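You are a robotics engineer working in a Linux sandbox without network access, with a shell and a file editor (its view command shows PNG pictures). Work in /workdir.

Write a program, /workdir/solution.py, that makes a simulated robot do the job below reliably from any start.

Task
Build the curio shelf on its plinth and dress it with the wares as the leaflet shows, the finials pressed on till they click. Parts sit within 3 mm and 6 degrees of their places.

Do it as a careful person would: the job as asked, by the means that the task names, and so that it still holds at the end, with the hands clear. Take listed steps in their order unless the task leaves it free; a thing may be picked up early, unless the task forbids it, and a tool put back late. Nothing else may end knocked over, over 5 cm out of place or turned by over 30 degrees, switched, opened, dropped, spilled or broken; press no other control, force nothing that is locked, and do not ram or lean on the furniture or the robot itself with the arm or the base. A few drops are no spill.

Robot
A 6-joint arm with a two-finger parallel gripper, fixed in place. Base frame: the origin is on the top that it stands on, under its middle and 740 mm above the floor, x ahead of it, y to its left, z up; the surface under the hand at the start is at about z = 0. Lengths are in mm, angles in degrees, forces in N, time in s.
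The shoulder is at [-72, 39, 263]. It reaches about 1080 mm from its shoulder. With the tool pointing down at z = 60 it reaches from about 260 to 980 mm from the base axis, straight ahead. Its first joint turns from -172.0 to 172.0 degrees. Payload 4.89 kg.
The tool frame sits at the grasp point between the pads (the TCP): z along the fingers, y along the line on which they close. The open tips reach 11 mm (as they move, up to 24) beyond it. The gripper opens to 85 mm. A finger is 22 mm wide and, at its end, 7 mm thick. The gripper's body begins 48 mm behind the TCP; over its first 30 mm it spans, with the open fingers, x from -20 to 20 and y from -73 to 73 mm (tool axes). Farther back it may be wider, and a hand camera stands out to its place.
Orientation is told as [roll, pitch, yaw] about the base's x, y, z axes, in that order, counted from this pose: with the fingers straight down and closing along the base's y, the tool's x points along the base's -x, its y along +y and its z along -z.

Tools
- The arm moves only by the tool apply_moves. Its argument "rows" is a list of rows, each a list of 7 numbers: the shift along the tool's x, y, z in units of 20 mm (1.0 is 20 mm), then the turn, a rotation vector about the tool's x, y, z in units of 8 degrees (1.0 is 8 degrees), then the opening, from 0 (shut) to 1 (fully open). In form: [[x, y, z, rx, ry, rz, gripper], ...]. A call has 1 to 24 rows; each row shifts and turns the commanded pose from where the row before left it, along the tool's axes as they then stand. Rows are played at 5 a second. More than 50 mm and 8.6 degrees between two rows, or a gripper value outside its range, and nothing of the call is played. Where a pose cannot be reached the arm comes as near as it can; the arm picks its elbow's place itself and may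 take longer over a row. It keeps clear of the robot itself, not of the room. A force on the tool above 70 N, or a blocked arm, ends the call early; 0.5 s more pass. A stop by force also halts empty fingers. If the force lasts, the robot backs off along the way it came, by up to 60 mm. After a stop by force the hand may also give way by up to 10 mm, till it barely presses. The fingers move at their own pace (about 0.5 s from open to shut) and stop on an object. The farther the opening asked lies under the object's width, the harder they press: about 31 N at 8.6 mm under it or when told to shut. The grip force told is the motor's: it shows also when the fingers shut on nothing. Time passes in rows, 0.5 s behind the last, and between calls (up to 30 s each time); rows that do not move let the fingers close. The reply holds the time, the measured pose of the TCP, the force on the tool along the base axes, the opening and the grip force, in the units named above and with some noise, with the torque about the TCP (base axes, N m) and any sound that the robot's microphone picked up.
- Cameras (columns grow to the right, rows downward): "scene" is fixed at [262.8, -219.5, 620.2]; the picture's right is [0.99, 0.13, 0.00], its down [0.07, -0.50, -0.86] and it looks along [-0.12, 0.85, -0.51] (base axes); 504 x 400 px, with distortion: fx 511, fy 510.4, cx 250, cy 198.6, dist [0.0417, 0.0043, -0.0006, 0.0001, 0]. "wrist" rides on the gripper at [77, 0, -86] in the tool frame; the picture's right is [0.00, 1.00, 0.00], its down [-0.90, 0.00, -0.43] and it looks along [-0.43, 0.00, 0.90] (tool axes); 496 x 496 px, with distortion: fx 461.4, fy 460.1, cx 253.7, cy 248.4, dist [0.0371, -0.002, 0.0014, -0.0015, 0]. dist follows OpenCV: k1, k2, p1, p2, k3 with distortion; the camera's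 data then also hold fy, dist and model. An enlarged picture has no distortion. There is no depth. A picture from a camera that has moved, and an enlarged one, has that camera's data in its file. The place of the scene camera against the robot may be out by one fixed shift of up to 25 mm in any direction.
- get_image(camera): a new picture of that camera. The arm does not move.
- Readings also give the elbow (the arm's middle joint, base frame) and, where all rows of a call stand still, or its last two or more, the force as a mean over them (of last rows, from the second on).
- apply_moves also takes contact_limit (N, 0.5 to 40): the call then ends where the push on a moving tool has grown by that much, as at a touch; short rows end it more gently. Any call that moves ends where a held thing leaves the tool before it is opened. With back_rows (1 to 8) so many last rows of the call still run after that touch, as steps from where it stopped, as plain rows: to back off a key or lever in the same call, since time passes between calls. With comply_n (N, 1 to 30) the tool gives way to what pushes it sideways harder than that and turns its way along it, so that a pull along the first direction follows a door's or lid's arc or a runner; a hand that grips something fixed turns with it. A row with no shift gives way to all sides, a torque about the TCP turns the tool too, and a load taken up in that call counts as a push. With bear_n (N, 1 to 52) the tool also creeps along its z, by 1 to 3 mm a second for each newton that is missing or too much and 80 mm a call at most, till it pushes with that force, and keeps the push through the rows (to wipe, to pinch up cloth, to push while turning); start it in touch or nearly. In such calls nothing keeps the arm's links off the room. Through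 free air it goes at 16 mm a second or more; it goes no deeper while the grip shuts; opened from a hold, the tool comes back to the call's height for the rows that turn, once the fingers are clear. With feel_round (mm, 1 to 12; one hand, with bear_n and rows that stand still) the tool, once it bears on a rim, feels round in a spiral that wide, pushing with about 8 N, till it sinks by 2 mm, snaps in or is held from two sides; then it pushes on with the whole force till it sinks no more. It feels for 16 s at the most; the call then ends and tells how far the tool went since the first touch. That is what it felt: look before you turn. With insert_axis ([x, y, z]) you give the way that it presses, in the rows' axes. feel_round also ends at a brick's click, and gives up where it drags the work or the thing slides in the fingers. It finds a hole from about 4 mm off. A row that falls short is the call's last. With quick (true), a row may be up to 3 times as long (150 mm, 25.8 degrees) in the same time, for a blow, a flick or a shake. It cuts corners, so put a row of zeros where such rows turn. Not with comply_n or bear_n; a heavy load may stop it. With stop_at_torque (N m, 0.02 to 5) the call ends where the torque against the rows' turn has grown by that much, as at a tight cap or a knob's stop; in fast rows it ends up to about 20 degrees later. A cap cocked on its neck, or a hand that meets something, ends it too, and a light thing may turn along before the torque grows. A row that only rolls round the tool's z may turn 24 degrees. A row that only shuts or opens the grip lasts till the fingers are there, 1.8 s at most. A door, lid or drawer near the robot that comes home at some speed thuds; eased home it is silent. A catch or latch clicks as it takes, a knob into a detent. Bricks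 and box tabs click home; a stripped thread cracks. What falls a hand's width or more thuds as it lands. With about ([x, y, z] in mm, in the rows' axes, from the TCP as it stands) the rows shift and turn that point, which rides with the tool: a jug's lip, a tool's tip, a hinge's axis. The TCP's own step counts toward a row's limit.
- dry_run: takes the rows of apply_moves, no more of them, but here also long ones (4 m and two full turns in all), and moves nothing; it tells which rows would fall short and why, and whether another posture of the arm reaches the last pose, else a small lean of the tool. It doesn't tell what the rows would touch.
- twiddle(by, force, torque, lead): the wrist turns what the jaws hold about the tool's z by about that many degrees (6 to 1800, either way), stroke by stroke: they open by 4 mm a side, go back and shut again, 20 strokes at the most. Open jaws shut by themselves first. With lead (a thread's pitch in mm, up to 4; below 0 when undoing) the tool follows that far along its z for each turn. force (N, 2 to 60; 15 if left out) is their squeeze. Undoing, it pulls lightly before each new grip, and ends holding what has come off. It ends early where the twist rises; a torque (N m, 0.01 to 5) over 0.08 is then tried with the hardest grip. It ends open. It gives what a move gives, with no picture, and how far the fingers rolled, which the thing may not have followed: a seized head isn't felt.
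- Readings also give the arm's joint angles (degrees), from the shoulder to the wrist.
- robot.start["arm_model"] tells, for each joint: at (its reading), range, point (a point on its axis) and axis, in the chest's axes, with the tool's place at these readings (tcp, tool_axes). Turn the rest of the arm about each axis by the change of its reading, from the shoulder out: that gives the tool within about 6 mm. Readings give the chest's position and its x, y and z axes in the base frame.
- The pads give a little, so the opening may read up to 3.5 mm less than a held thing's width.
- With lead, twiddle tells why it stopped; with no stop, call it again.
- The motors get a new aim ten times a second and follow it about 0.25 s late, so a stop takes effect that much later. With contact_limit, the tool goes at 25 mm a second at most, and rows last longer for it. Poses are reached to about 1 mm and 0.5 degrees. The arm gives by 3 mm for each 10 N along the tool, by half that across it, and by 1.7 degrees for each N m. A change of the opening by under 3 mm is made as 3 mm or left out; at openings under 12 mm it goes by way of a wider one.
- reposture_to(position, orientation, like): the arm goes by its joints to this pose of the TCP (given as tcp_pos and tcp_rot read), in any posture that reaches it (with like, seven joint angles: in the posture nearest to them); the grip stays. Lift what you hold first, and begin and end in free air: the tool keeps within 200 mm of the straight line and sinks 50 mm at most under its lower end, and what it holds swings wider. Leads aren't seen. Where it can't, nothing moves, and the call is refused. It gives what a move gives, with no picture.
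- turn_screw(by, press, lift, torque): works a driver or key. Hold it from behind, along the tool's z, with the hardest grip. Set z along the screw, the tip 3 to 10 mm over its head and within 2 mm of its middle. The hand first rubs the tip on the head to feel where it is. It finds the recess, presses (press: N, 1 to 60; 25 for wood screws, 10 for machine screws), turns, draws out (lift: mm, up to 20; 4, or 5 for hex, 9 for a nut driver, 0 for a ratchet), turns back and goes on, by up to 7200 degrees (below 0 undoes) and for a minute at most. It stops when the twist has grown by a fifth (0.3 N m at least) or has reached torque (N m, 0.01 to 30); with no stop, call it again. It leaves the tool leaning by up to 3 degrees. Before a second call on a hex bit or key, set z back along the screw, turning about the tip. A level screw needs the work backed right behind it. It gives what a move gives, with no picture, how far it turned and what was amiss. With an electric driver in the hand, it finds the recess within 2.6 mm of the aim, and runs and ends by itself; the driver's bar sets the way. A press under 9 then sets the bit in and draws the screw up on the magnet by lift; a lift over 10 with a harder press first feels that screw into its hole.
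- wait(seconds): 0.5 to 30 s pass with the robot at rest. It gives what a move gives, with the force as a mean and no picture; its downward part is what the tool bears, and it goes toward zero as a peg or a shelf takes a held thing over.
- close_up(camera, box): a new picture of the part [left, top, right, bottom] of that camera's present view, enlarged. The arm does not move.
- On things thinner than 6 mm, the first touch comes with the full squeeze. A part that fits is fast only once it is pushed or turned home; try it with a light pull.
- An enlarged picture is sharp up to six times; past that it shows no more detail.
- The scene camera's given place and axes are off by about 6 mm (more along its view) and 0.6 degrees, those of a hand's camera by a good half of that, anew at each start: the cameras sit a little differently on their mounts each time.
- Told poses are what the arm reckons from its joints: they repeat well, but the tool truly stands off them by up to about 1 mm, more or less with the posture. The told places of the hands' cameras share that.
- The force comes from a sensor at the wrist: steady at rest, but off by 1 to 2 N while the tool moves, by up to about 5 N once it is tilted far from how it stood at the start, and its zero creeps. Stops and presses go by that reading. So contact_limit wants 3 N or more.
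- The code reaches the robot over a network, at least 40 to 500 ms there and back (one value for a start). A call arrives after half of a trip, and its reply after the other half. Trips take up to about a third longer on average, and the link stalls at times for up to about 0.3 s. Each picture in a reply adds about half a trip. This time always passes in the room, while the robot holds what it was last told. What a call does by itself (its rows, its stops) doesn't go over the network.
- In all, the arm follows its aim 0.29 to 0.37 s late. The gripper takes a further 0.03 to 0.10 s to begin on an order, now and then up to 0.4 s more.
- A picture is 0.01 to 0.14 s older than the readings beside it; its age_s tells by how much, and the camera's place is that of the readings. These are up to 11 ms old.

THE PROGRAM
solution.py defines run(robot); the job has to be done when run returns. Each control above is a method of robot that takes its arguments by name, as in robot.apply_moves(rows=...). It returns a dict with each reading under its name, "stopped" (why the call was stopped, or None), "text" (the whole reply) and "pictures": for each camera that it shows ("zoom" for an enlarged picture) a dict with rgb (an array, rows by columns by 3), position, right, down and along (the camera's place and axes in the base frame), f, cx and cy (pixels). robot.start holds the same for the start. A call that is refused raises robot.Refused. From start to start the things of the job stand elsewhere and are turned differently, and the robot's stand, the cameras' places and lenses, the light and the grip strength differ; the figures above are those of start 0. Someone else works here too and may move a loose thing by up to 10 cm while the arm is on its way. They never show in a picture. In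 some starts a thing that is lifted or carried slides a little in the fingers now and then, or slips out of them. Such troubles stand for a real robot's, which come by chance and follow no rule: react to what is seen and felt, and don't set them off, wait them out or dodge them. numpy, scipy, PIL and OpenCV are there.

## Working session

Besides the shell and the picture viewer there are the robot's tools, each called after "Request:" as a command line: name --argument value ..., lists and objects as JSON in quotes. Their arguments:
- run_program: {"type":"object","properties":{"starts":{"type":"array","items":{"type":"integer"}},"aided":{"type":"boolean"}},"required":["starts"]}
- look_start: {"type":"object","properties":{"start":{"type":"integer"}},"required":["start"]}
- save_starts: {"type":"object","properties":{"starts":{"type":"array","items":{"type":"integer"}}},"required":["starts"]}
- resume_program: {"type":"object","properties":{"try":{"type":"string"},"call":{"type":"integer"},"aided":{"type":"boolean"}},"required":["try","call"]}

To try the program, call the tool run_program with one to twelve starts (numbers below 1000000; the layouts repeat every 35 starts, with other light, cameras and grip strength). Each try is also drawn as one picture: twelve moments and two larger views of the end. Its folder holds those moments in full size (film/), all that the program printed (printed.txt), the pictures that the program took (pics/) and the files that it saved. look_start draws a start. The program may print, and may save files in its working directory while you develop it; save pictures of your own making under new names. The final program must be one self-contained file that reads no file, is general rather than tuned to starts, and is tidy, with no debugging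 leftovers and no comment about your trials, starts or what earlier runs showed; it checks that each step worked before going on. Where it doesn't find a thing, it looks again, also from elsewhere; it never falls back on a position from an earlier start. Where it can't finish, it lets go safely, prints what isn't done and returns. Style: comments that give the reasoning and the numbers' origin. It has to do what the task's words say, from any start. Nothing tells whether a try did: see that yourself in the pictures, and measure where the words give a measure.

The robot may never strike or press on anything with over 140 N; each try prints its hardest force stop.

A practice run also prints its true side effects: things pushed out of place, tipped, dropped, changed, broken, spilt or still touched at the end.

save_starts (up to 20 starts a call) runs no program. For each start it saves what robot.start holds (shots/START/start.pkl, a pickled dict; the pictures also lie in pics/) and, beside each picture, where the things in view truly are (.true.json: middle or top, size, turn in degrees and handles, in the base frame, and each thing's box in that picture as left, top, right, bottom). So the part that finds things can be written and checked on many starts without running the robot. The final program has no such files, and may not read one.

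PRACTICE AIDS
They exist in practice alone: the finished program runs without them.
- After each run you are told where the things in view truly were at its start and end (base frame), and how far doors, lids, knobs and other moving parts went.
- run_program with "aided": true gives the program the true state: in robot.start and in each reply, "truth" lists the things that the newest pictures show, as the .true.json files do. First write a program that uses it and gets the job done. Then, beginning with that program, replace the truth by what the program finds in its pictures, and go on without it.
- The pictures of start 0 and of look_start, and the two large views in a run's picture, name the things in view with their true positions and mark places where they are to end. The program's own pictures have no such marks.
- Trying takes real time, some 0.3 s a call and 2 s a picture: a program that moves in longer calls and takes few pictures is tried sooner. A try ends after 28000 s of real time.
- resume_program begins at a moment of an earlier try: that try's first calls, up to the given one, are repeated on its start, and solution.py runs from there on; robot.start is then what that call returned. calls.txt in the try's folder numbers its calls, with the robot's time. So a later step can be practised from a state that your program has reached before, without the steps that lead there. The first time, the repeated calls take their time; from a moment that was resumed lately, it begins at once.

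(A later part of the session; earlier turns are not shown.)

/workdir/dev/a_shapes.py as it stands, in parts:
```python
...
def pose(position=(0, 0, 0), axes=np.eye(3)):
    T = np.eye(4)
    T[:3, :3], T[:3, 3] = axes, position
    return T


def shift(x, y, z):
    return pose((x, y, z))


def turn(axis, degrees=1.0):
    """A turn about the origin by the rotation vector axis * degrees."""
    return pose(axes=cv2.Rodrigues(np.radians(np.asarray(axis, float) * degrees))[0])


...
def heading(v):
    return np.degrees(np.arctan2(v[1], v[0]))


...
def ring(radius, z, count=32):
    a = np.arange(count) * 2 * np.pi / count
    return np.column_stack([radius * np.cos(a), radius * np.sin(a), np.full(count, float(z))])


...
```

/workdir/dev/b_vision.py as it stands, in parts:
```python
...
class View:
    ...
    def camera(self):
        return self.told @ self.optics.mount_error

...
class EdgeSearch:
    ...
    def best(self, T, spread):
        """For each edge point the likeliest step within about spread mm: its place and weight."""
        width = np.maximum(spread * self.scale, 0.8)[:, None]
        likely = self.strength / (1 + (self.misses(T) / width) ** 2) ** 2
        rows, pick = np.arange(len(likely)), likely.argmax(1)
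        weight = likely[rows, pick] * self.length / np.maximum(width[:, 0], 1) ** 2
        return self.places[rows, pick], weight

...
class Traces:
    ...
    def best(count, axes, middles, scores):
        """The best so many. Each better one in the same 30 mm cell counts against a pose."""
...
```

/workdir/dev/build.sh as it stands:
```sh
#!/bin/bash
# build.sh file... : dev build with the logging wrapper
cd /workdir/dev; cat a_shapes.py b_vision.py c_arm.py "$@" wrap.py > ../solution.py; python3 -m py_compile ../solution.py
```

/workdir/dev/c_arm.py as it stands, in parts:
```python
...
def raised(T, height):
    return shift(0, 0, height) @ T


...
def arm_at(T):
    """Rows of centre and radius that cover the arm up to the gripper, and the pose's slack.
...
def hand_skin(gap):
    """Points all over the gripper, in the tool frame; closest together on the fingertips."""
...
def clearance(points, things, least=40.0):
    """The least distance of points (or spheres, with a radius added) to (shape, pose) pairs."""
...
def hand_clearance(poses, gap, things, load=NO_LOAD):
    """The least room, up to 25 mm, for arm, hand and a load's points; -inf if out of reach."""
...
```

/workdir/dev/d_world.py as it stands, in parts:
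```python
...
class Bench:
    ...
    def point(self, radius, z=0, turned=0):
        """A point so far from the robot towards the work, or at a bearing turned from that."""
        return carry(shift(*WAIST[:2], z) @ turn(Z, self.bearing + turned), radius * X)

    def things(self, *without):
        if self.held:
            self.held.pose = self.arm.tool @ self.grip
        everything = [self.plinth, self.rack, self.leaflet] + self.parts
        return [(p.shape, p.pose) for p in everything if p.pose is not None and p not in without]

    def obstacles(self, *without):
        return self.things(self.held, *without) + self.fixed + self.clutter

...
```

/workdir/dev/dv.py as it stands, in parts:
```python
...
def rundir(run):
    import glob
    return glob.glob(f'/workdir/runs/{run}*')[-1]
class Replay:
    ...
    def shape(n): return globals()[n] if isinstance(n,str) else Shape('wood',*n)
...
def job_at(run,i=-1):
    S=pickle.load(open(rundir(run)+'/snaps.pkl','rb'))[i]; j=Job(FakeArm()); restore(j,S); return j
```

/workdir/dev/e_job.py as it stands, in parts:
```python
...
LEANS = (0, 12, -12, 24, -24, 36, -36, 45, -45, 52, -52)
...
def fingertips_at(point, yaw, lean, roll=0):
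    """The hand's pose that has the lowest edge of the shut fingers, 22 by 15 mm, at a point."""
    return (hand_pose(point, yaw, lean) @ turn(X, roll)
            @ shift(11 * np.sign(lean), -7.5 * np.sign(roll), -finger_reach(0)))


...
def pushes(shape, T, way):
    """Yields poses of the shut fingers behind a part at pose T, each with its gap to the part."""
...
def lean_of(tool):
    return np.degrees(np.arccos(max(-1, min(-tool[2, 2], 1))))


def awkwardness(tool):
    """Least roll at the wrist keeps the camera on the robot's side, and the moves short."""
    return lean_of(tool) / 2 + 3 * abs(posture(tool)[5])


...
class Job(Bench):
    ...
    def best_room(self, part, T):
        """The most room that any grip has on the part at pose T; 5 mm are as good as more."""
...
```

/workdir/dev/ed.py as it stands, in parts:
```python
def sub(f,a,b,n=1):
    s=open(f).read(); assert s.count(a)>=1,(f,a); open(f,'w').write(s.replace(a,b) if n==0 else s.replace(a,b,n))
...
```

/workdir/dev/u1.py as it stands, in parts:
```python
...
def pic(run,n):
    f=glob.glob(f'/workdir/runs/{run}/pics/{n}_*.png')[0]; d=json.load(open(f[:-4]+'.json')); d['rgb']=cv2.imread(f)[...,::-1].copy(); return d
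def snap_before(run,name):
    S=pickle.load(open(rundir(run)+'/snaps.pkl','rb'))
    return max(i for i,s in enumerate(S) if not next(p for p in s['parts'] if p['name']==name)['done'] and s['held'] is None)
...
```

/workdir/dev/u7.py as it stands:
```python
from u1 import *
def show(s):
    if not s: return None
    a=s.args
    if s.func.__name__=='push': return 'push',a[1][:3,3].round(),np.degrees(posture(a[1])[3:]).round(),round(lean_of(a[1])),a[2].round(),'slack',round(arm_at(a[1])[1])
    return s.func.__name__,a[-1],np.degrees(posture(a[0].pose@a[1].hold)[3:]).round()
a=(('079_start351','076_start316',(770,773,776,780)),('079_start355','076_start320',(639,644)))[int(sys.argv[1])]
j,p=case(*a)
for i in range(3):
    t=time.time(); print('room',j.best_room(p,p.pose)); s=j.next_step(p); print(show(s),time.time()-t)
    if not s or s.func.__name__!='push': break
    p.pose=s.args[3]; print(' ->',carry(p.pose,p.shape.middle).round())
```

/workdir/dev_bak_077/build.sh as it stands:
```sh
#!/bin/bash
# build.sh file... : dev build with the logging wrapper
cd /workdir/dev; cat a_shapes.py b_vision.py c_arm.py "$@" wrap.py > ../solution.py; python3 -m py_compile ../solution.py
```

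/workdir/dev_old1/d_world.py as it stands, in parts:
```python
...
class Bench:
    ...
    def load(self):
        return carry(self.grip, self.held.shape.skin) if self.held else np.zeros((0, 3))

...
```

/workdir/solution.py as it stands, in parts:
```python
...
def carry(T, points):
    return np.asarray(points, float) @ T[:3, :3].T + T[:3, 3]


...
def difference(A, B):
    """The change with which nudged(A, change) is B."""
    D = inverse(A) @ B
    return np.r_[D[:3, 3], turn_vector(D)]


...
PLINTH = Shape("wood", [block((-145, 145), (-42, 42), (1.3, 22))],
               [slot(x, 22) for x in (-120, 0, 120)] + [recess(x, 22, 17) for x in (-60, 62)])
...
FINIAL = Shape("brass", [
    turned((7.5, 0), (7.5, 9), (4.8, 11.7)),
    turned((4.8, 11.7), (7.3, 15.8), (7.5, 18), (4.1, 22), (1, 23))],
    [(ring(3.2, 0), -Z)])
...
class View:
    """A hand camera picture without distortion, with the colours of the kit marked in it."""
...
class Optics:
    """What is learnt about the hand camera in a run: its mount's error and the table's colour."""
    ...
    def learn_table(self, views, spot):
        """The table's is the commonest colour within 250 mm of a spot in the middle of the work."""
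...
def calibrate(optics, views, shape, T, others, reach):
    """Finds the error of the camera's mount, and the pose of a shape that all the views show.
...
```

```bash
cd /workdir/dev; sed -n 491,565p d_world.py; cat resume.py; grep -n "def calibrate" -A28 b_vision.py; ls ../runs/079_start355/pics | head -70 | grep png | tr '\n' ' '
```

```text
    def find_fixtures(self, views):
        """Finds plinth, leaflet and full rack, and returns the merit of the poorest of the fits."""
        known, least = [], 1
        for thing in (self.plinth, self.leaflet, self.rack):
            shape = FULL_RACK if thing is self.rack else thing.shape
            if thing is not self.plinth or not self.arm.optics.calibrated:
                fits = self.search(views, shape, np.eye(4), known, 6)
                if shape is LEAFLET:    # its outline is much the same from behind
                    fits = [f for f in fits if faces(f.pose, self.plinth.pose[:3, 3])]
                dbg('find',shape.colour,[round(float(merit(f)),2) for f in fits[:3]])
                if not fits:
                    return 0
                thing.pose, least = flat(fits[0].pose), min(least, merit(fits[0]))
            known.append((shape, thing.pose))
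        uprights = [p for p in self.parts if p.shape in UPRIGHTS]
        for shape, T in zip(RACK_ORDER, RACK_PLACES):
            part = next(p for p in uprights if p.shape is shape)
            part.pose, part.stand = self.rack.pose @ T, T
            uprights.remove(part)
        return least

    def find_parts(self, views):
        """Finds what hasn't been found yet, the large things first: they then mask the pictures."""
        for part in sorted(self.parts, key=lambda p: -p.shape.radius):
            if part.pose is None:
                self.find(part, views)
        return all(p.pose is not None for p in self.parts)

    def survey(self):
        """The first look round: the table and its walls, the kit, and what else stands there."""
        arm = self.arm
        # An arm that starts beyond the post has to swing clear of it before it draws in.
        start = posture(arm.aim)
        if start[0] < np.radians(-105):
            arm.play(sweep(arm.aim, from_posture(np.r_[np.radians(-100), start[1:]]), 45))
        views = self.first_sweep() or [arm.look()]
        arm.optics.learn_table(views, self.point(450))
        self.outline = Clutter.table_outline(views)
        self.fixed += walls(self.outline)
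        dbg('table',self.outline.round().tolist(),[T[:2,3].round().tolist() for s,T in self.fixed[1:]])
        # True fits score from 0.45 up while the camera's mount is unknown, and 0.7 thereafter.
        if self.find_fixtures(views) < 0.42:
            views += self.second_sweep()
            if self.find_fixtures(views) < 0.25:
                raise DeadEnd("the plinth, the rack or the leaflet is not to be seen")
        self.study_plinth()
        if self.find_fixtures(views) < 0.6 or not self.find_parts(views):
            views += self.second_sweep()
            self.find_fixtures(views)
            self.find_parts(views)
        for part in self.parts:
            if part.pose is None:
                self.find_again(part)
        self.clutter = Clutter.mapped(views, self.things(), self.outline)

    def study_plinth(self):
        """Looks at the plinth from all sides, to calibrate the camera and find the name plate."""
        T = self.plinth.pose
        along = heading(T[:3, 0]) - heading(T[:3, 3] - WAIST)
        yaws = sorted((along + k * 90 + 180) % 360 - 180 for k in range(4))
        views = [self.arm.look() for yaw, distance in zip(yaws, (300, 230, 300, 230))
                 if self.face(carry(T, 22 * Z), distance, (yaw, yaw + 20, yaw - 20), (0, -15, -30))]
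        # A mount that is 8 mm off sets views from opposite sides 16 mm apart.
        for reach in (20, 8):
            T = calibrate(self.arm.optics, views, PLINTH, T, self.things(self.plinth), reach)

        def plate(U):
            """How much less red the pictures are where the plate would be: it is brass."""
            points = carry(U, NAME_PLATE)
            shown = [1 - v.sample(v.mask("wood"), v.project(points)[0]).mean() for v in views
                     if carry(inverse(U), v.camera[:3, 3])[1] < -85]
            return np.mean(shown) if shown else 0.5
        dbg('mount',difference(np.eye(4),self.arm.optics.mount_error),'plate',plate(T),plate(T@turn(Z,180)),len(views),'offset',self.arm.offset)
        T = max(T, T @ turn(Z, 180), key=plate)
        self.plinth.pose = fit(views, PLINTH, T, on_level(T), self.things(self.plinth), 2).pose
"""resume.py run index : embeds a snapshot in solution.py; prints the call to resume from"""
import pickle,glob,sys,zlib,base64
d=glob.glob(f'/workdir/runs/{sys.argv[1]}*')[-1]; S=pickle.load(open(d+'/snaps.pkl','rb'))[int(sys.argv[2])]
open('/workdir/solution.py','a').write('\nRESUME=%r\n'%base64.b64encode(zlib.compress(pickle.dumps(S)))); print(d,S['call'],sum(p['done'] for p in S['parts']))
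379:def calibrate(optics, views, shape, T, others, reach):
380-    """Finds the error of the camera's mount, and the pose of a shape that all the views show.
381-
382-    In each view the shape may seem to lie up to reach mm off the pose T.
383-    """
384-    poses = [fit([view], shape, T, on_level(T, 3, 0.3), others, reach).pose for view in views]
385-    searches = [(s, s.best(U, 0.3)) for view, U in zip(views, poses)
386-                for s in search_edges([view], shape, U, others, 1.0)]
387-    start = flat(T)
388-    for spread in (None, None, None, 1.0, 0.6, 0.4, 0.3):
389-        if spread:
390-            searches = [(s, s.best(T, spread)) for s, _ in searches]
391-
392-        def residuals(change):
393-            U, error = nudged(T, change[:6]), nudged(optics.mount_error, change[6:])
394-            edges = [s.residuals(U, places, s.view.told @ error) * np.sqrt(weight / 10)
395-                     for s, (places, weight) in searches]
396-            # The mount is said to be off by some 3.5 mm and 0.35 degrees.
397-            mount = difference(np.eye(4), error) / (3, 3, 3, 0.3, 0.3, 0.3)
398-            level = on_level(start, 0.3, 0.05) @ difference(start, U)
399-            return np.concatenate(edges + [mount, level])
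400-        change = newton_step(residuals, 12)
401-        T, optics.mount_error = nudged(T, change[:6]), nudged(optics.mount_error, change[6:])
402-    optics.calibrated = True
403-    return T
404-
405-
406-def candidates(views, shape, rest, centre, radius, yaws, others):
407-    """Yields likely poses within radius of centre, for a shape that rests as in the pose rest.
000_scene.png 000_wrist.png 001_wrist.png 004_wrist.png 008_wrist.png 012_wrist.png 015_wrist.png 019_wrist.png 022_wrist.png 026_wrist.png 029_wrist.png 033_wrist.png 036_wrist.png 042_wrist.png 046_wrist.png 049_wrist.png 053_wrist.png 058_zoom.png 062_zoom.png 066_zoom.png 070_zoom.png 074_zoom.png 077_zoom.png 081_zoom.png 085_zoom.png 088_zoom.png 092_zoom.png 096_zoom.png 100_zoom.png 103_zoom.png 107_zoom.png 111_wrist.png 114_wrist.png 133_wrist.png 136_zoom.png 
```

```bash
cd /workdir/dev; export OMP_NUM_THREADS=1; cat > u11.py <<'EOF'
from u1 import *
import zlib,base64
out={}
for run,old in (('079_start351','076_start316'),('079_start355','076_start320')):
    S=pickle.load(open(rundir(old)+'/snaps.pkl','rb'))[snap_before(old,'right finial')]; j=job_at(old,0)
    fs=sorted(os.path.basename(f) for f in glob.glob(f'/workdir/runs/{run}/pics/0[0-9][0-9]_*.png')); z=next(i for i,f in enumerate(fs) if 'zoom' in f)
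    ns=[f[:3] for f in fs[2:z]]; op=Optics(); V=[View(pic(run,n),85,op) for n in ns]
    op.learn_table(V[:10],j.point(450)); T=j.plinth.pose
    for reach in (20,8): T=calibrate(op,V[-4:],PLINTH,T,j.things(j.plinth),reach)
    print(run,ns,difference(np.eye(4),op.mount_error),difference(j.plinth.pose,T),[p['name'] for p in S['parts'] if not p['done']])
    S['mount'],S['table']=op.mount_error,op.table
    S['parts'][14].update(pose=None,last_seen=carry(pickle.load(open(run+'.pkl','rb')),FINIAL.middle),searches=0)
    open(run+'.tail','w').write('\nRESUME=%r\n'%base64.b64encode(zlib.compress(pickle.dumps(S)))+'''
_restore=restore
def restore(job,S):
    a=job.arm; keep=a.aim,a.tool,a.gap,a.opening,a.offset; _restore(job,S); a.aim,a.tool,a.gap,a.opening,a.offset=keep
''')
EOF
python3 u11.py; ./build.sh d_world.py e_job.py; cat 079_start355.tail >> ../solution.py; sed -n 14,35p d_world.py
```

```text
079_start351 ['001', '006', '009', '013', '016', '020', '023', '027', '030', '034', '038', '041', '046'] [ 1.62 -6.04 -1.9  -0.28 -0.03  0.03] [-1.59 -2.61  0.06 -0.18  0.05  0.66] ['right finial', 'teapot', 'lid', 'plinth', 'rack', 'leaflet']
079_start355 ['001', '004', '008', '012', '015', '019', '022', '026', '029', '033', '036', '042', '046', '049', '053'] [ 3.18  1.92 -2.72 -0.19 -0.02 -0.05] [-0.23  0.05  0.01 -0.04  0.03 -0.15] ['right finial', 'teapot', 'lid', 'plinth', 'rack', 'leaflet']
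    """A part of the kit: where it is (None while unknown), and its place in the plinth's frame."""

    def __init__(self, name, shape, x=0, z=0):
        self.name, self.shape, self.place = name, shape, shift(x, 0, z)
        self.pose = self.last_seen = None
        self.stand = None       # an upright's place in the rack's frame
        self.done, self.searches = False, 0
        self.refound = False    # whether it has been searched for and found, and not touched since
        self.jolted = False     # whether something has fallen near it since it was put in its place

    def lose(self):
        self.last_seen, self.pose = carry(self.pose, self.shape.middle), None
        self.done, self.jolted, self.searches = False, False, 0

    def least_merit(self):
        """How well the part has to fit a close picture to count as being where it is expected.

        A board that has been moved along its length, or a toppled finial, still fits by half.
        One that has been searched for may lie where it shows badly.
        """
        return GOOD_MERIT if self.refound else 0.55 if self.shape in WARES else 0.7
```

Request:
resume_program --try "079_start355" --call 592

```text
start 355: the program ran to its end; ended at 1202 s after 22 calls; force stops 0; side effects: none; picture: runs/082_start355/film.png
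truly, at the start (base frame, mm): shelf plinth middle [592.0, -225.0, 11.0], turned -44.0 degrees; medium upright middle [518.0, 63.0, 48.0], turned -40.0 degrees; medium upright middle [567.0, 21.0, 48.0], turned -40.0 degrees; tallest upright middle [469.0, 104.0, 73.0], turned -40.0 degrees; short upright middle [592.0, 1.0, 38.0], turned -40.0 degrees; tall upright middle [494.0, 83.0, 63.0], turned -40.0 degrees; short upright middle [543.0, 42.0, 38.0], turned -40.0 degrees; long shelf board middle [862.0, -379.0, 5.0], turned -54.0 degrees; short shelf board middle [880.0, -252.0, 5.0], turned -40.0 degrees; top shelf board middle [715.0, -128.0, 9.0], turned -60.0 degrees; show cup middle [499.0, -303.0, 14.0], turned -34.0 degrees; show cup middle [425.0, -251.0, 14.0], turned 141.0 degrees; show cup middle [392.0, 19.0, 14.0], turned -11.0 degrees; bud vase middle [312.0, -108.0, 40.0], turned -116.0 degrees; show teapot middle [640.0, -441.0, 25.0], turned 10.0 degrees; show teapot lid middle [807.0, -539.0, 14.0], turned -172.0 degrees
truly, at the end (base frame, mm): shelf plinth middle [592.0, -225.0, 11.0], turned -44.0 degrees; medium upright middle [506.0, -141.0, 52.0], turned 136.0 degrees; medium upright middle [593.0, -225.0, 52.0], turned -44.0 degrees; tallest upright middle [678.0, -309.0, 77.0], turned -44.0 degrees; short upright middle [631.0, -260.0, 162.0], turned -45.0 degrees; tall upright middle [527.0, -161.0, 137.0], turned -44.0 degrees; short upright middle [610.0, -241.0, 112.0], turned -44.0 degrees; long shelf board middle [558.0, -191.0, 87.0], turned -44.0 degrees; short shelf board middle [645.0, -275.0, 137.0], turned -45.0 degrees; top shelf board middle [579.0, -210.0, 191.0], turned -44.0 degrees; show cup middle [549.0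, -183.0, 33.0], turned -19.0 degrees; show cup middle [561.0, -194.0, 103.0], turned -41.0 degrees; show cup middle [656.0, -286.0, 153.0], turned -37.0 degrees; bud vase middle [636.0, -268.0, 59.0], turned 1.0 degrees; show teapot middle [640.0, -441.0, 25.0], turned 10.0 degrees; show teapot lid middle [807.0, -539.0, 14.0], turned -172.0 degrees
Stopping: there is no way to take the right finial.
Not in place: right finial, teapot, lid.
calls 23 real 99 cpu 72
```

```bash
cd /workdir/dev; cut -c1-220 ../runs/082_start355/trace.txt; export OMP_NUM_THREADS=1; cat > u12.py <<'EOF'
from dv import *
j=job_at('082_start355'); p=j.parts[14]; print(carry(p.pose,FINIAL.middle),heading(p.pose[:3,2]),j.leaflet.pose[:3,3],j.plinth.pose[:3,3])
ob=j.obstacles(p); skin=carry(p.pose,p.shape.skin)
for way in carry(turn(Z, heading(p.pose[:3,0])), ring(1,0,16)):
    if not -170<heading(way)<-90: continue
    print(round(heading(way)),[round(j.best_room(p,shift(*L*way)@p.pose),1) for L in (25,45,70,100,140)])
    B=sorted([(round(hand_clearance([T],0,ob),1),round(arm_at(T)[1]),round(arm_at(raised(T,30))[1]),round(lean_of(T)),s) for T,s in pushes(p.shape,p.pose,way)])[::-1]
    print('  ',B[:5])
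EOF
python3 u12.py
```

```text
[13] near right finial [ 989.54 -200.95    7.46] 4
[13]   check plinth 0.00 0.00 0.00 0.00
[13]   anyhow [ 989.08 -204.92    7.4 ] [-0.45  0.88 -0.12] 0.90 0.9730871 324.39 True
[13]   anyhow [ 989.2  -204.98    7.14] [ 0.97 -0.15 -0.2 ] 0.83 0.9742319 352.55 True
[13]   anyhow [ 990.32 -209.49    9.42] [ 0.06  0.33 -0.94] 0.58 0.99656254 461.86 False
[13]   anyhow [ 989.93 -207.68    9.61] [-0.06 -0.76 -0.65] 0.65 0.988728 469.68 True
[13]   anyhow [ 990.46 -209.03    8.6 ] [-0.23 -0.1  -0.97] 0.60 0.99533695 457.62 False
[13]   anyhow [ 991.31 -210.29    9.2 ] [0.04 0.03 1.  ] 0.61 0.9979043 307.29 True
[13]   anyhow [ 989.89 -209.16    9.1 ] [ 0.17 -0.12  0.98] 0.64 0.99715185 303.43 True
[13]   anyhow [827.33 -18.83  13.23] [-0.44  0.43  0.78] 0.00 0.00 0.00 False
[13]   anyhow [818.05 -26.93  16.85] [-0.95 -0.04  0.32] 0.00 0.00 0.00 False
[13]   anyhow [ 802.66 -354.9    15.47] [-0.4  -0.06  0.92] 0.00 0.00 0.00 True
[13]   anyhow [ 989.71 -208.09    8.45] [0.04 0.12 0.99] 0.59 0.99730116 310.58 True
[13]   anyhow [827.33 -18.83  13.23] [0. 0. 1.] 0.00 0.00 0.00 False
[20] close right finial [ 989.08 -204.92    7.4 ] 2
[20]   anyhow [ 988.8  -204.83    7.34] [-0.43  0.9  -0.01] 0.95 1.0 174.90 True
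[20]   anyhow [ 989.24 -204.87    6.84] [-0.45  0.89 -0.09] 0.69 0.9972935 147.43 True
[20]   anyhow [ 988.82 -204.83    7.3 ] [-1.    0.04  0.  ] 0.95 1.0 174.80 True
[20]   anyhow [ 991.48 -205.48    0.59] [ 0.12 -0.64 -0.76] 0.55 0.970066 235.61 False
[20]   anyhow [ 992.55 -205.02    3.76] [-0.72 -0.31 -0.62] 0.53 0.93786925 230.50 False
[20]   anyhow [ 991.44 -205.66    4.68] [-0.34  0.87 -0.37] 0.51 0.9885262 215.33 True
[20]   anyhow [ 988.04 -206.01    8.08] [-0.38  0.92 -0.03] 0.49 0.94947344 175.13 True
[20]   anyhow [ 989.26 -209.24    8.58] [ 0.26  0.13 -0.96] 0.40 0.9628589 231.42 False
[20]   anyhow [ 987.54 -207.96    9.28] [-0.23 -0.64 -0.73] 0.46 0.88613 237.85 False
[20]   anyhow [ 986.7  -204.29    9.25] [-0.81 -0.01 -0.59] 0.59 0.92434126 231.74 True
[20]   anyhow [ 990.71 -205.48    2.61] [-0.56 -0.76 -0.34] 0.55 0.98564327 209.87 False
[20]   anyhow [ 988.05 -208.07    8.22] [ 0.14  0.48 -0.87] 0.38 0.9504058 236.08 False
[20]   anyhow [ 987.33 -200.76    2.85] [0.02 0.07 1.  ] 0.61 0.8772946 145.10 False
[20] FOUND right finial [ 988.82 -204.83    7.3 ] [-1.    0.04  0.  ] 0.95
[20] STOP 
[ 988.82 -204.83    7.54] 113.31554489625606 [759.28 -61.07   0.  ] [ 592.06 -225.     -0.33]
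-162 [0, 0, np.float64(4.9), 5, 5]
   [(np.float64(1.2), 18, 19, 28, 12), (np.float64(0.6), 14, 15, 28, 16), (np.float64(-0.0), 11, 12, 28, 12), (np.float64(-3.2), 11, 12, 28, 12), (np.float64(-9.2), 33, 34, 25, 16)]
-139 [0, 0, 5, 5, 5]
   [(np.float64(-3.1), 25, 26, 34, 8), (np.float64(-3.1), 14, 14, 34, 8), (np.float64(-3.4), 14, 14, 25, 16), (np.float64(-3.4), 14, 14, 25, 16), (np.float64(-7.2), 15, 16, 24, 8)]
-117 [0, 5, 5, 5, 5]
   [(np.float64(-1.1), 31, 32, 28, 8), (np.float64(-3.0), 3, 4, 34, 12), (np.float64(-3.9), 30, 31, 28, 12), (np.float64(-4.5), 24, 25, 28, 12), (np.float64(-5.8), 23, 24, 28, 16)]
-94 [np.float64(2.4), 0, np.float64(4.3), np.float64(3.7), 0]
   [(np.float64(-3.0), 14, 14, 25, 16), (np.float64(-7.4), 15, 15, 25, 20), (np.float64(-8.9), 34, 34, 25, 16), (np.float64(-10.5), 39, 40, 34, 12), (np.float64(-10.5), 13, 13, 34, 12)]
```

```bash
cd /workdir/dev; export OMP_NUM_THREADS=1; cat > u13.py <<'EOF'
from dv import *
j=job_at('082_start355'); p=j.parts[14]
ob=j.obstacles(p); skin=carry(p.pose,p.shape.skin); mid=carry(p.pose,p.shape.middle)
for h in ((-162,-117),(-139,))[int(sys.argv[1])]:
    way=carry(turn(Z,h),X); best=[]
    behind=mid-way*(((mid-skin)@way).max()+10)
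    for z in (7,):
      for yaw in range(0,360,15):
        for lean in LEANS[:9]:
          for roll in (0,12,-12,24,-24,36,-36):
            T=fingertips_at((*behind[:2],z),heading(way)+yaw,lean,roll); sl=arm_at(T)[1]
            if sl>4 and arm_at(raised(T,30))[1]>4:
                best.append((round(float(hand_clearance([T],0,ob)),1),round(sl),z,yaw,lean,roll,round(lean_of(T)),T))
    best.sort(key=lambda b:-b[0]); print(h,[b[:7] for b in best[:8]])
    T=best[0][-1]
    for i,o in enumerate(ob):
        c=hand_clearance([T],0,[o])
        if c<12:
            sp=arm_at(T)[0]; sk=carry(T,hand_skin(0))
            d=[clearance(s[None]+(0,0,0,8),[o]) for s in sp]; k=int(np.argmin(d))
            e=[clearance(s[None],[o]) for s in sk]; m=int(np.argmin(e))
            print('  ',i,getattr(o[0],'colour',None),o[1][:3,3].round(),'c %.1f'%c,'arm',k,len(sp),sp[k].round(),round(d[k],1),'skin',hand_skin(0)[m].round(),round(e[m],1))
EOF
(python3 u13.py 0 > /tmp/o0 & python3 u13.py 1 > /tmp/o1; wait); cat /tmp/o0 /tmp/o1 | cut -c1-330
```

```text
-162 [(2.7, 13, 7, 135, -12, -24, 27), (1.5, 17, 7, 270, -12, 24, 27), (-0.8, 19, 7, 45, 24, -12, 27), (-2.0, 21, 7, 285, 0, 24, 24), (-2.4, 19, 7, 225, -24, 12, 27), (-2.5, 9, 7, 180, -24, -12, 27), (-2.8, 9, 7, 0, 24, 12, 27), (-3.0, 20, 7, 255, -24, 24, 33)]
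   2 print [759. -61.   0.] c 6.2 arm 30 31 [ 963. -241.  151.   47.] 6.2 skin [ 60.  17. -77.] 12.8
   15 wood [ 578. -211.  182.] c 2.7 arm 13 31 [ 688. -298.  256.   46.] 2.7 skin [-11.   0. -14.] 40.0
-117 [(0.2, 4, 7, 240, -12, 24, 27), (-1.2, 18, 7, 300, 24, 24, 33), (-2.2, 18, 7, 120, -24, -24, 33), (-2.2, 9, 7, 195, -24, 12, 27), (-2.4, 28, 7, 225, -12, 24, 27), (-2.6, 25, 7, 90, -12, -24, 27), (-3.0, 12, 7, 75, 0, -24, 24), (-3.0, 6, 7, 255, 0, 24, 24)]
   2 print [759. -61.   0.] c 0.2 arm 30 31 [ 961. -234.  151.   47.] 0.2 skin [-57. -17. -82.] 0.5
   15 wood [ 578. -211.  182.] c 10.1 arm 13 31 [ 695. -301.  263.   46.] 10.1 skin [-11.   0. -14.] 40.0
-139 [(3.3, 6, 7, 120, -12, -24, 27), (0.8, 13, 7, 210, -24, 12, 27), (0.5, 10, 7, 255, -12, 24, 27), (0.1, 13, 7, 30, 24, -12, 27), (-1.7, 9, 7, 240, -24, 24, 33), (-2.0, 31, 7, 240, -12, 24, 27), (-2.1, 25, 7, 135, -24, -24, 33), (-2.1, 14, 7, 270, 0, 24, 24)]
   2 print [759. -61.   0.] c 7.6 arm 30 31 [ 966. -240.  151.   47.] 7.6 skin [ 20.  70. -80.] 11.6
   15 wood [ 578. -211.  182.] c 3.3 arm 13 31 [ 693. -301.  257.   46.] 3.3 skin [-11.   0. -14.] 40.0
```

```bash
cd /workdir/dev; ./build.sh d_world.py e_job.py; cat 079_start351.tail >> ../solution.py; grep -n "" ../runs/079_start351/calls.txt | sed -n '700,730p' | tr '\n' ';'
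```

```text
700:700 1261.2 s apply_moves;701:701 1261.3 s dry_run;702:702 1266.1 s apply_moves;703:703 1266.2 s get_image;704:704 1266.4 s dry_run;705:705 1270.6 s apply_moves;706:706 1270.7 s get_image;707:707 1270.9 s dry_run;708:708 1275.1 s apply_moves;709:709 1275.2 s get_image;710:710 1275.4 s dry_run;711:711 1279.4 s apply_moves;712:712 1279.5 s get_image;713:713 1285.8 s dry_run;714:714 1289.3 s apply_moves;715:715 1289.5 s close_up;716:716 1289.7 s dry_run;717:717 1293.2 s apply_moves;718:718 1293.5 s close_up;719:719 1293.7 s dry_run;720:720 1299.1 s apply_moves;721:721 1299.2 s close_up;722:722 1299.5 s dry_run;723:723 1302.2 s apply_moves;724:724 1302.4 s close_up;725:725 1325.0 s dry_run;726:726 1325.2 s dry_run;727:727 1325.3 s dry_run;728:728 1325.5 s dry_run;729:729 1325.6 s dry_run;730:730 1325.7 s dry_run;
```

Request:
resume_program --try "079_start351" --call 847

```text
start 351: the program ran to its end; ended at 1989 s after 367 calls; force stops 0; side effects: none; picture: runs/083_start351/film.png
truly, at the start (base frame, mm): shelf plinth middle [64.0, -612.0, 11.0], turned 173.0 degrees; medium upright middle [416.0, -305.0, 48.0], turned -103.0 degrees; medium upright middle [402.0, -368.0, 48.0], turned -103.0 degrees; tallest upright middle [430.0, -243.0, 73.0], turned -103.0 degrees; short upright middle [395.0, -399.0, 38.0], turned -103.0 degrees; tall upright middle [423.0, -274.0, 63.0], turned -103.0 degrees; short upright middle [409.0, -336.0, 38.0], turned -103.0 degrees; long shelf board middle [383.0, -828.0, 5.0], turned -86.0 degrees; short shelf board middle [518.0, -882.0, 5.0], turned -32.0 degrees; top shelf board middle [417.0, -596.0, 9.0], turned -97.0 degrees; show cup middle [251.0, -465.0, 14.0], turned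 -96.0 degrees; show cup middle [269.0, -363.0, 14.0], turned 163.0 degrees; show cup middle [34.0, -464.0, 14.0], turned -30.0 degrees; bud vase middle [303.0, -248.0, 40.0], turned 119.0 degrees; show teapot middle [231.0, -784.0, 25.0], turned 157.0 degrees; show teapot lid middle [307.0, -695.0, 14.0], turned 132.0 degrees
truly, at the end (base frame, mm): shelf plinth middle [64.0, -612.0, 11.0], turned 173.0 degrees; medium upright middle [183.0, -626.0, 52.0], turned 173.0 degrees; medium upright middle [64.0, -613.0, 52.0], turned 173.0 degrees; tallest upright middle [-55.0, -599.0, 77.0], turned -6.0 degrees; short upright middle [13.0, -607.0, 162.0], turned 174.0 degrees; tall upright middle [155.0, -623.0, 137.0], turned -6.0 degrees; short upright middle [40.0, -610.0, 112.0], turned 174.0 degrees; long shelf board middle [112.0, -618.0, 87.0], turned 174.0 degrees; short shelf board middle [-8.0, -605.0, 137.0], turned 174.0 degrees; top shelf board middle [84.0, -615.0, 191.0], turned 173.0 degrees; show cup middle [124.0, -619.0, 33.0], turned -169.0 degrees; show cup middle [108.0, -618.0, 103.0], turned -124.0 degrees; show cup middle [-22.0, -604.0, 153.0], turned 2.0 degrees; bud vase middle [3.0, -605.0, 59.0], turned 32.0 degrees; show teapot middle [90.0, -616.0, 214.0], turned 173.0 degrees; show teapot lid middle [82.0, -615.0, 243.0], turned 122.0 degrees
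Trying again: there is no clear way for the arm.
Trying again: there is no clear way for the arm.
The shelf is built and dressed.
calls 368 real 374 cpu 112
```

```bash
cd /workdir/dev; grep -v "anyhow\|  feel\| refit\| held\| shelf\| bearer" ../runs/083_start351/trace.txt | cut -c1-200 | head -70
```

```text
[5] dry run fails
[6] dry run fails
[7] dry run fails
[8] dry run fails
[16] dry run fails
[17] dry run fails
[18] dry run fails
[19] dry run fails
[20] dry run fails
[21] dry run fails
[22] dry run fails
[23] dry run fails
[26] near right finial [ -14.35 -255.41    7.52] 4
[26]   check plinth 0.00 0.00 0.00 0.00
[38] close right finial [ -11.36 -263.03    6.88] 4
[38] FOUND right finial [ -11.36 -263.05    7.51] [ 0.11 -0.99 -0.04] 0.97
[38] == right finial put_aside [ -22.85 -262.71    8.11] [ 116.69 -380.99    7.47] [ 20. 131. 120.] [  8. 133. 101.]
[39] dry run fails
[40] dry run fails
[41] dry run fails
[42] dry run fails
[43] dry run fails
[44] dry run fails
[45] dry run fails
[46] dry run fails
[47] dry run fails
[48] dry run fails
[49] dry run fails
[50] dry run fails
[51] dry run fails
[52] dry run fails
[53] dry run fails
[54] dry run fails
[54] TROUBLE there is no clear way for the arm 
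[59] == right finial put_aside [ -22.66 -262.61    8.05] [ 114.55 -375.43    7.47] [ 20. 131. -61.] [ 28. 124. -48.]
[60] dry run fails
[61] dry run fails
[62] dry run fails
[63] dry run fails
[64] dry run fails
[65] dry run fails
[66] dry run fails
[67] dry run fails
[68] dry run fails
[69] dry run fails
[70] dry run fails
[71] dry run fails
[72] dry run fails
[73] dry run fails
[74] dry run fails
[75] dry run fails
[75] TROUBLE there is no clear way for the arm 
[79] == slide right finial [ -22.63 -262.55    8.02] [  -7.59 -249.94   29.19] [ -1.07 -40.99   0.  ] [ 39. 124. -11.]
[84] stop stopped in row 7: the force on the tool changed by as much as was asked; the commanded pos [  -7.81 -267.38   30.23] [-1.1 -3.2 -1.2] 0.00
[89] dry run fails
[90] dry run fails
[91] dry run fails
[92] dry run fails
[93] dry run fails
[97] dry run fails
[98] dry run fails
[99] dry run fails
[100] dry run fails
[101] dry run fails
[102] dry run fails
[103] dry run fails
[104] dry run fails
[110] near right finial [ -11.79 -287.88    7.6 ] 4
[110]   check plinth 0.74 0.51 0.9149441 153.45
[120] dry run fails
```

```bash
cd /workdir/dev; grep "==\|TROUBLE\|press\|placed\|SWAY\|stop\|DROP\|UPSET" ../runs/083_start351/trace.txt | cut -c1-170 | tail -16; python3 final.py; python3 unused.py; cp ../solution.py ../final_084.py; mkdir -p ../dev_bak_084; cp a_shapes.py b_vision.py c_arm.py d_world.py e_job.py ../dev_bak_084/; diff ../final_077.py ../final_084.py; cat chk.py; head -2 e077.txt
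```

```text
[54] TROUBLE there is no clear way for the arm 
[59] == right finial put_aside [ -22.66 -262.61    8.05] [ 114.55 -375.43    7.47] [ 20. 131. -61.] [ 28. 124. -48.]
[75] TROUBLE there is no clear way for the arm 
[79] == slide right finial [ -22.63 -262.55    8.02] [  -7.59 -249.94   29.19] [ -1.07 -40.99   0.  ] [ 39. 124. -11.]
[84] stop stopped in row 7: the force on the tool changed by as much as was asked; the commanded pos [  -7.81 -267.38   30.23] [-1.1 -3.2 -1.2] 0.00
[150] == slide right finial [ -22.72 -272.2     8.09] [ -25.44 -258.14   28.36] [ 29.13 -28.85   0.  ] [ 26. 128. -51.]
[197] == right finial put_aside [  -1.29 -295.01    8.02] [ 125.99 -374.23    0.  ] [ -1. 135.  88.] [ 36. 121. -35.]
[212] stop stopped in row 16: the force on the tool changed by as much as was asked; the commanded po [ 140.79 -384.98   26.53] [-0.2 -2.8 -0.7] 14.80
[218] == right finial put_home [ 124.83 -374.36    0.06] [  -5.71 -603.76  192.05] [-0. 90.  9.] [ 0. 90. 88.]
[246]  placed [ 0.57  0.23  0.13 -0.   -0.06 -0.  ] 0.96 0.9974863 80.07
[259]  press 0.30 16.40 1
[272] SWAY 4 [-1.02  0.6  -0.62] 0.71 0.9995883 2818.37 0.88 0.9954674 4204.37
[302] == teapot put_home [ 225.5  -781.38   -0.77] [  83.3  -613.17  189.08] [ -0.  90. -66.] [  0.  90. -94.]
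[326]  placed [-0.31 -0.08  0.35  0.14 -0.15 -0.77] 0.75 1.0 440.67
[329] == lid put_home [ 316.29 -709.91    0.01] [  83.78 -613.78  229.47] [12. 88.  9.] [12. 91. -3.]
[359]  placed [ 0.14  0.71 -0.08 -0.03  0.14 -0.  ] 0.88 1.0 138.90
2716 lines; 0 over 100; 0 over 110
unused ['_']
undefined ['reason', 'refusal', 'trouble']
1054,1055c1054,1055
<     # The arm refuses to bring its forearm nearer to the post, or its hand nearer to the post or
<     # to its own links, than dry runs tell here.
---
>     # The arm refuses to bring its forearm nearer to the post, or its hand nearer to the post, the
>     # stand or its own links, than dry runs tell here.
1057a1058
>     knuckles = carry(T, [(0, 70, -40), (0, -70, -40)])
1059c1060,1061
<                 cdist(hand, upper_arm).min() - 150, cdist(hand, forearm).min() - 85)
---
>                 cdist(hand, upper_arm).min() - 150, cdist(hand, forearm).min() - 85,
>                 box_distances(knuckles, STAND, np.eye(4))[1].min() - 17)
1061c1063
<     links = [(upper_arm[3:], 65), (forearm, 52),
---
>     links = [(upper_arm[3:], 65), (forearm[:4], 52), (forearm[4:], 46),     # as pictures show them
1925,1927c1927,1930
< def fingertips_at(point, yaw, lean):
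<     """The hand's pose that has the lowest edge of the shut fingers, 22 mm wide, at a point."""
<     return hand_pose(point, yaw, lean) @ shift(11 * np.sign(lean), 0, -finger_reach(0))
---
> def fingertips_at(point, yaw, lean, roll=0):
>     """The hand's pose that has the lowest edge of the shut fingers, 22 by 15 mm, at a point."""
>     return (hand_pose(point, yaw, lean) @ turn(X, roll)
>             @ shift(11 * np.sign(lean), -7.5 * np.sign(roll), -finger_reach(0)))
1950,1952c1953,1956
<     tools = [fingertips_at((*behind[:2], z), heading(way) + yaw, lean)
<              for z in heights for yaw in range(0, 360, 45) for lean in LEANS[:9]]
<     for tool in sorted(tools, key=lambda U: awkwardness(U) + U[2, 3]):
---
>     tools = [fingertips_at((*behind[:2], z), heading(way) + yaw, lean, roll) for z in heights
>              for yaw in range(0, 360, 45) for lean in LEANS[:9] for roll in (0, 25, -25)]
>     within_reach = [U for U in tools if arm_at(U)[1] > 0]
>     for tool in sorted(within_reach, key=lambda U: awkwardness(U) + U[2, 3]):
2144c2148
<             return (has_room([T]) and has_room(line(T, shift(*by) @ T, 15) + ends)
---
>             return (has_room(ends) and has_room(line(T, shift(*by) @ T, 15))
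2157c2161
<             return (clearance(skin + by, obstacles) > (margin or least)
---
>             return (clearance(skin + by, obstacles, 50) > (margin or least)
2159a2164,2167
>         @functools.cache
>         def from_behind(*way):
>             return [push for push in pushes(shape, part.pose, np.array(way)) if has_room(push[:1])]
> 
2180c2188
<                 for T, slack in () if has_failed(self.push, way) else pushes(shape, part.pose, way):
---
>                 for T, slack in () if has_failed(self.push, way) else from_behind(*way):
2358c2366
<         self.tried.append(tool)
---
>         self.tried += [tool] * 3        # a grip that the arm doesn't get to has no further tries
2360a2369
>         del self.tried[-2:]
"""chk.py FILE : lines 'start: plinth x,y,yaw; x,y,z; ...' (teapot with its yaw as a fourth number)"""
import sys,numpy as np
PL={52:[-120,0],77:[120],112:[24],162:[52],137:[-92,73],87:[-48],191:[-20],33:[-60],103:[-44],153:[88],59:[62],214:[-26.5],243:[-20],204:[-110,70]}
for l in open(sys.argv[1]):
    s,r=l.split(':'); R=[np.array(eval(x),float) for x in r.split(';')]; P=R[0]
    low=[p for p in R[1:] if p[2] in(52,77)]
    def loc(p,a): e=np.array([np.cos(a),np.sin(a)]); return np.array([(p[:2]-P[:2])@e,(p[:2]-P[:2])@(-e[1],e[0])])
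    a=min(np.radians(P[2]+np.linspace(-.5,.5,21)),key=lambda a:sum(loc(p,a)[1]**2 for p in low))
    E=[(min(np.hypot(*(loc(p,a)-(x,0))) for x in PL[int(p[2])]),int(p[2])) for p in R[1:]]
    tp=[(p[3]-P[2]+180)%360-180 for p in R[1:] if p[2]==214]
    print(s,len(E),'listed; worst',['%.1f@z%d'%e for e in sorted(E)[::-1][:3]],'teapot turn',tp)
321:143,-651,159;255,-694,52;143,-651,52;31,-609,77;95,-633,162;229,-684,137;121,-643,112;188,-668,87;75,-625,137;162,-659,191;199,-672,33;184,-667,103;62,-620,153;85,-630,59;168,-661,214,159;162,-659,243
322:260,-580,-90;260,-460,52;260,-580,52;261,-700,77;260,-631,162;260,-488,137;260,-604,112;260,-532,87;260,-653,137;260,-559,191;261,-521,33;262,-537,103;261,-668,153;261,-642,59;260,-553,214,-91;261,-560,243
```

```bash
cd /workdir/dev; cat > /tmp/e5.py <<'EOF'
from ed import *
sub('e_job.py','''    within_reach = [U for U in tools if arm_at(U)[1] > 0]
    for tool in sorted(within_reach, key=lambda U: awkwardness(U) + U[2, 3]):
''','''    # A hand that both leans and rolls may come down on its camera.
    tools = [U for U in tools if arm_at(U)[1] > 0 and carry(U, hand_skin(0))[:, 2].min() > 2]
    for tool in sorted(tools, key=lambda U: awkwardness(U) + U[2, 3]):
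''')
EOF
PYTHONPATH=. python3 /tmp/e5.py; export OMP_NUM_THREADS=1; timeout 200 python3 u7.py 0 | cut -c1-200; python3 final.py; python3 unused.py; cp ../solution.py ../final_084.py; cp a_shapes.py b_vision.py c_arm.py d_world.py e_job.py ../dev_bak_084/
```

```text
079_start351 [ -10.71 -263.66    8.87] [ -14.35 -255.41    7.52] -2.272846729191102 0.9911118918975356
room 0
('push', array([  18., -251.,   28.]), array([ 40., 123., -55.]), 50, array([-38., -16.,   0.]), 'slack', 9) 3.0136191844940186
 -> [ -37. -265.    8.]
room 5
('bring', <bound method Job.put_aside of <dv.Job object at 0x7f5f539f4830>>, array([ 17., 132., 115.])) 7.0876970291137695
2717 lines; 0 over 100; 0 over 110
unused ['_']
undefined ['reason', 'refusal', 'trouble']
```

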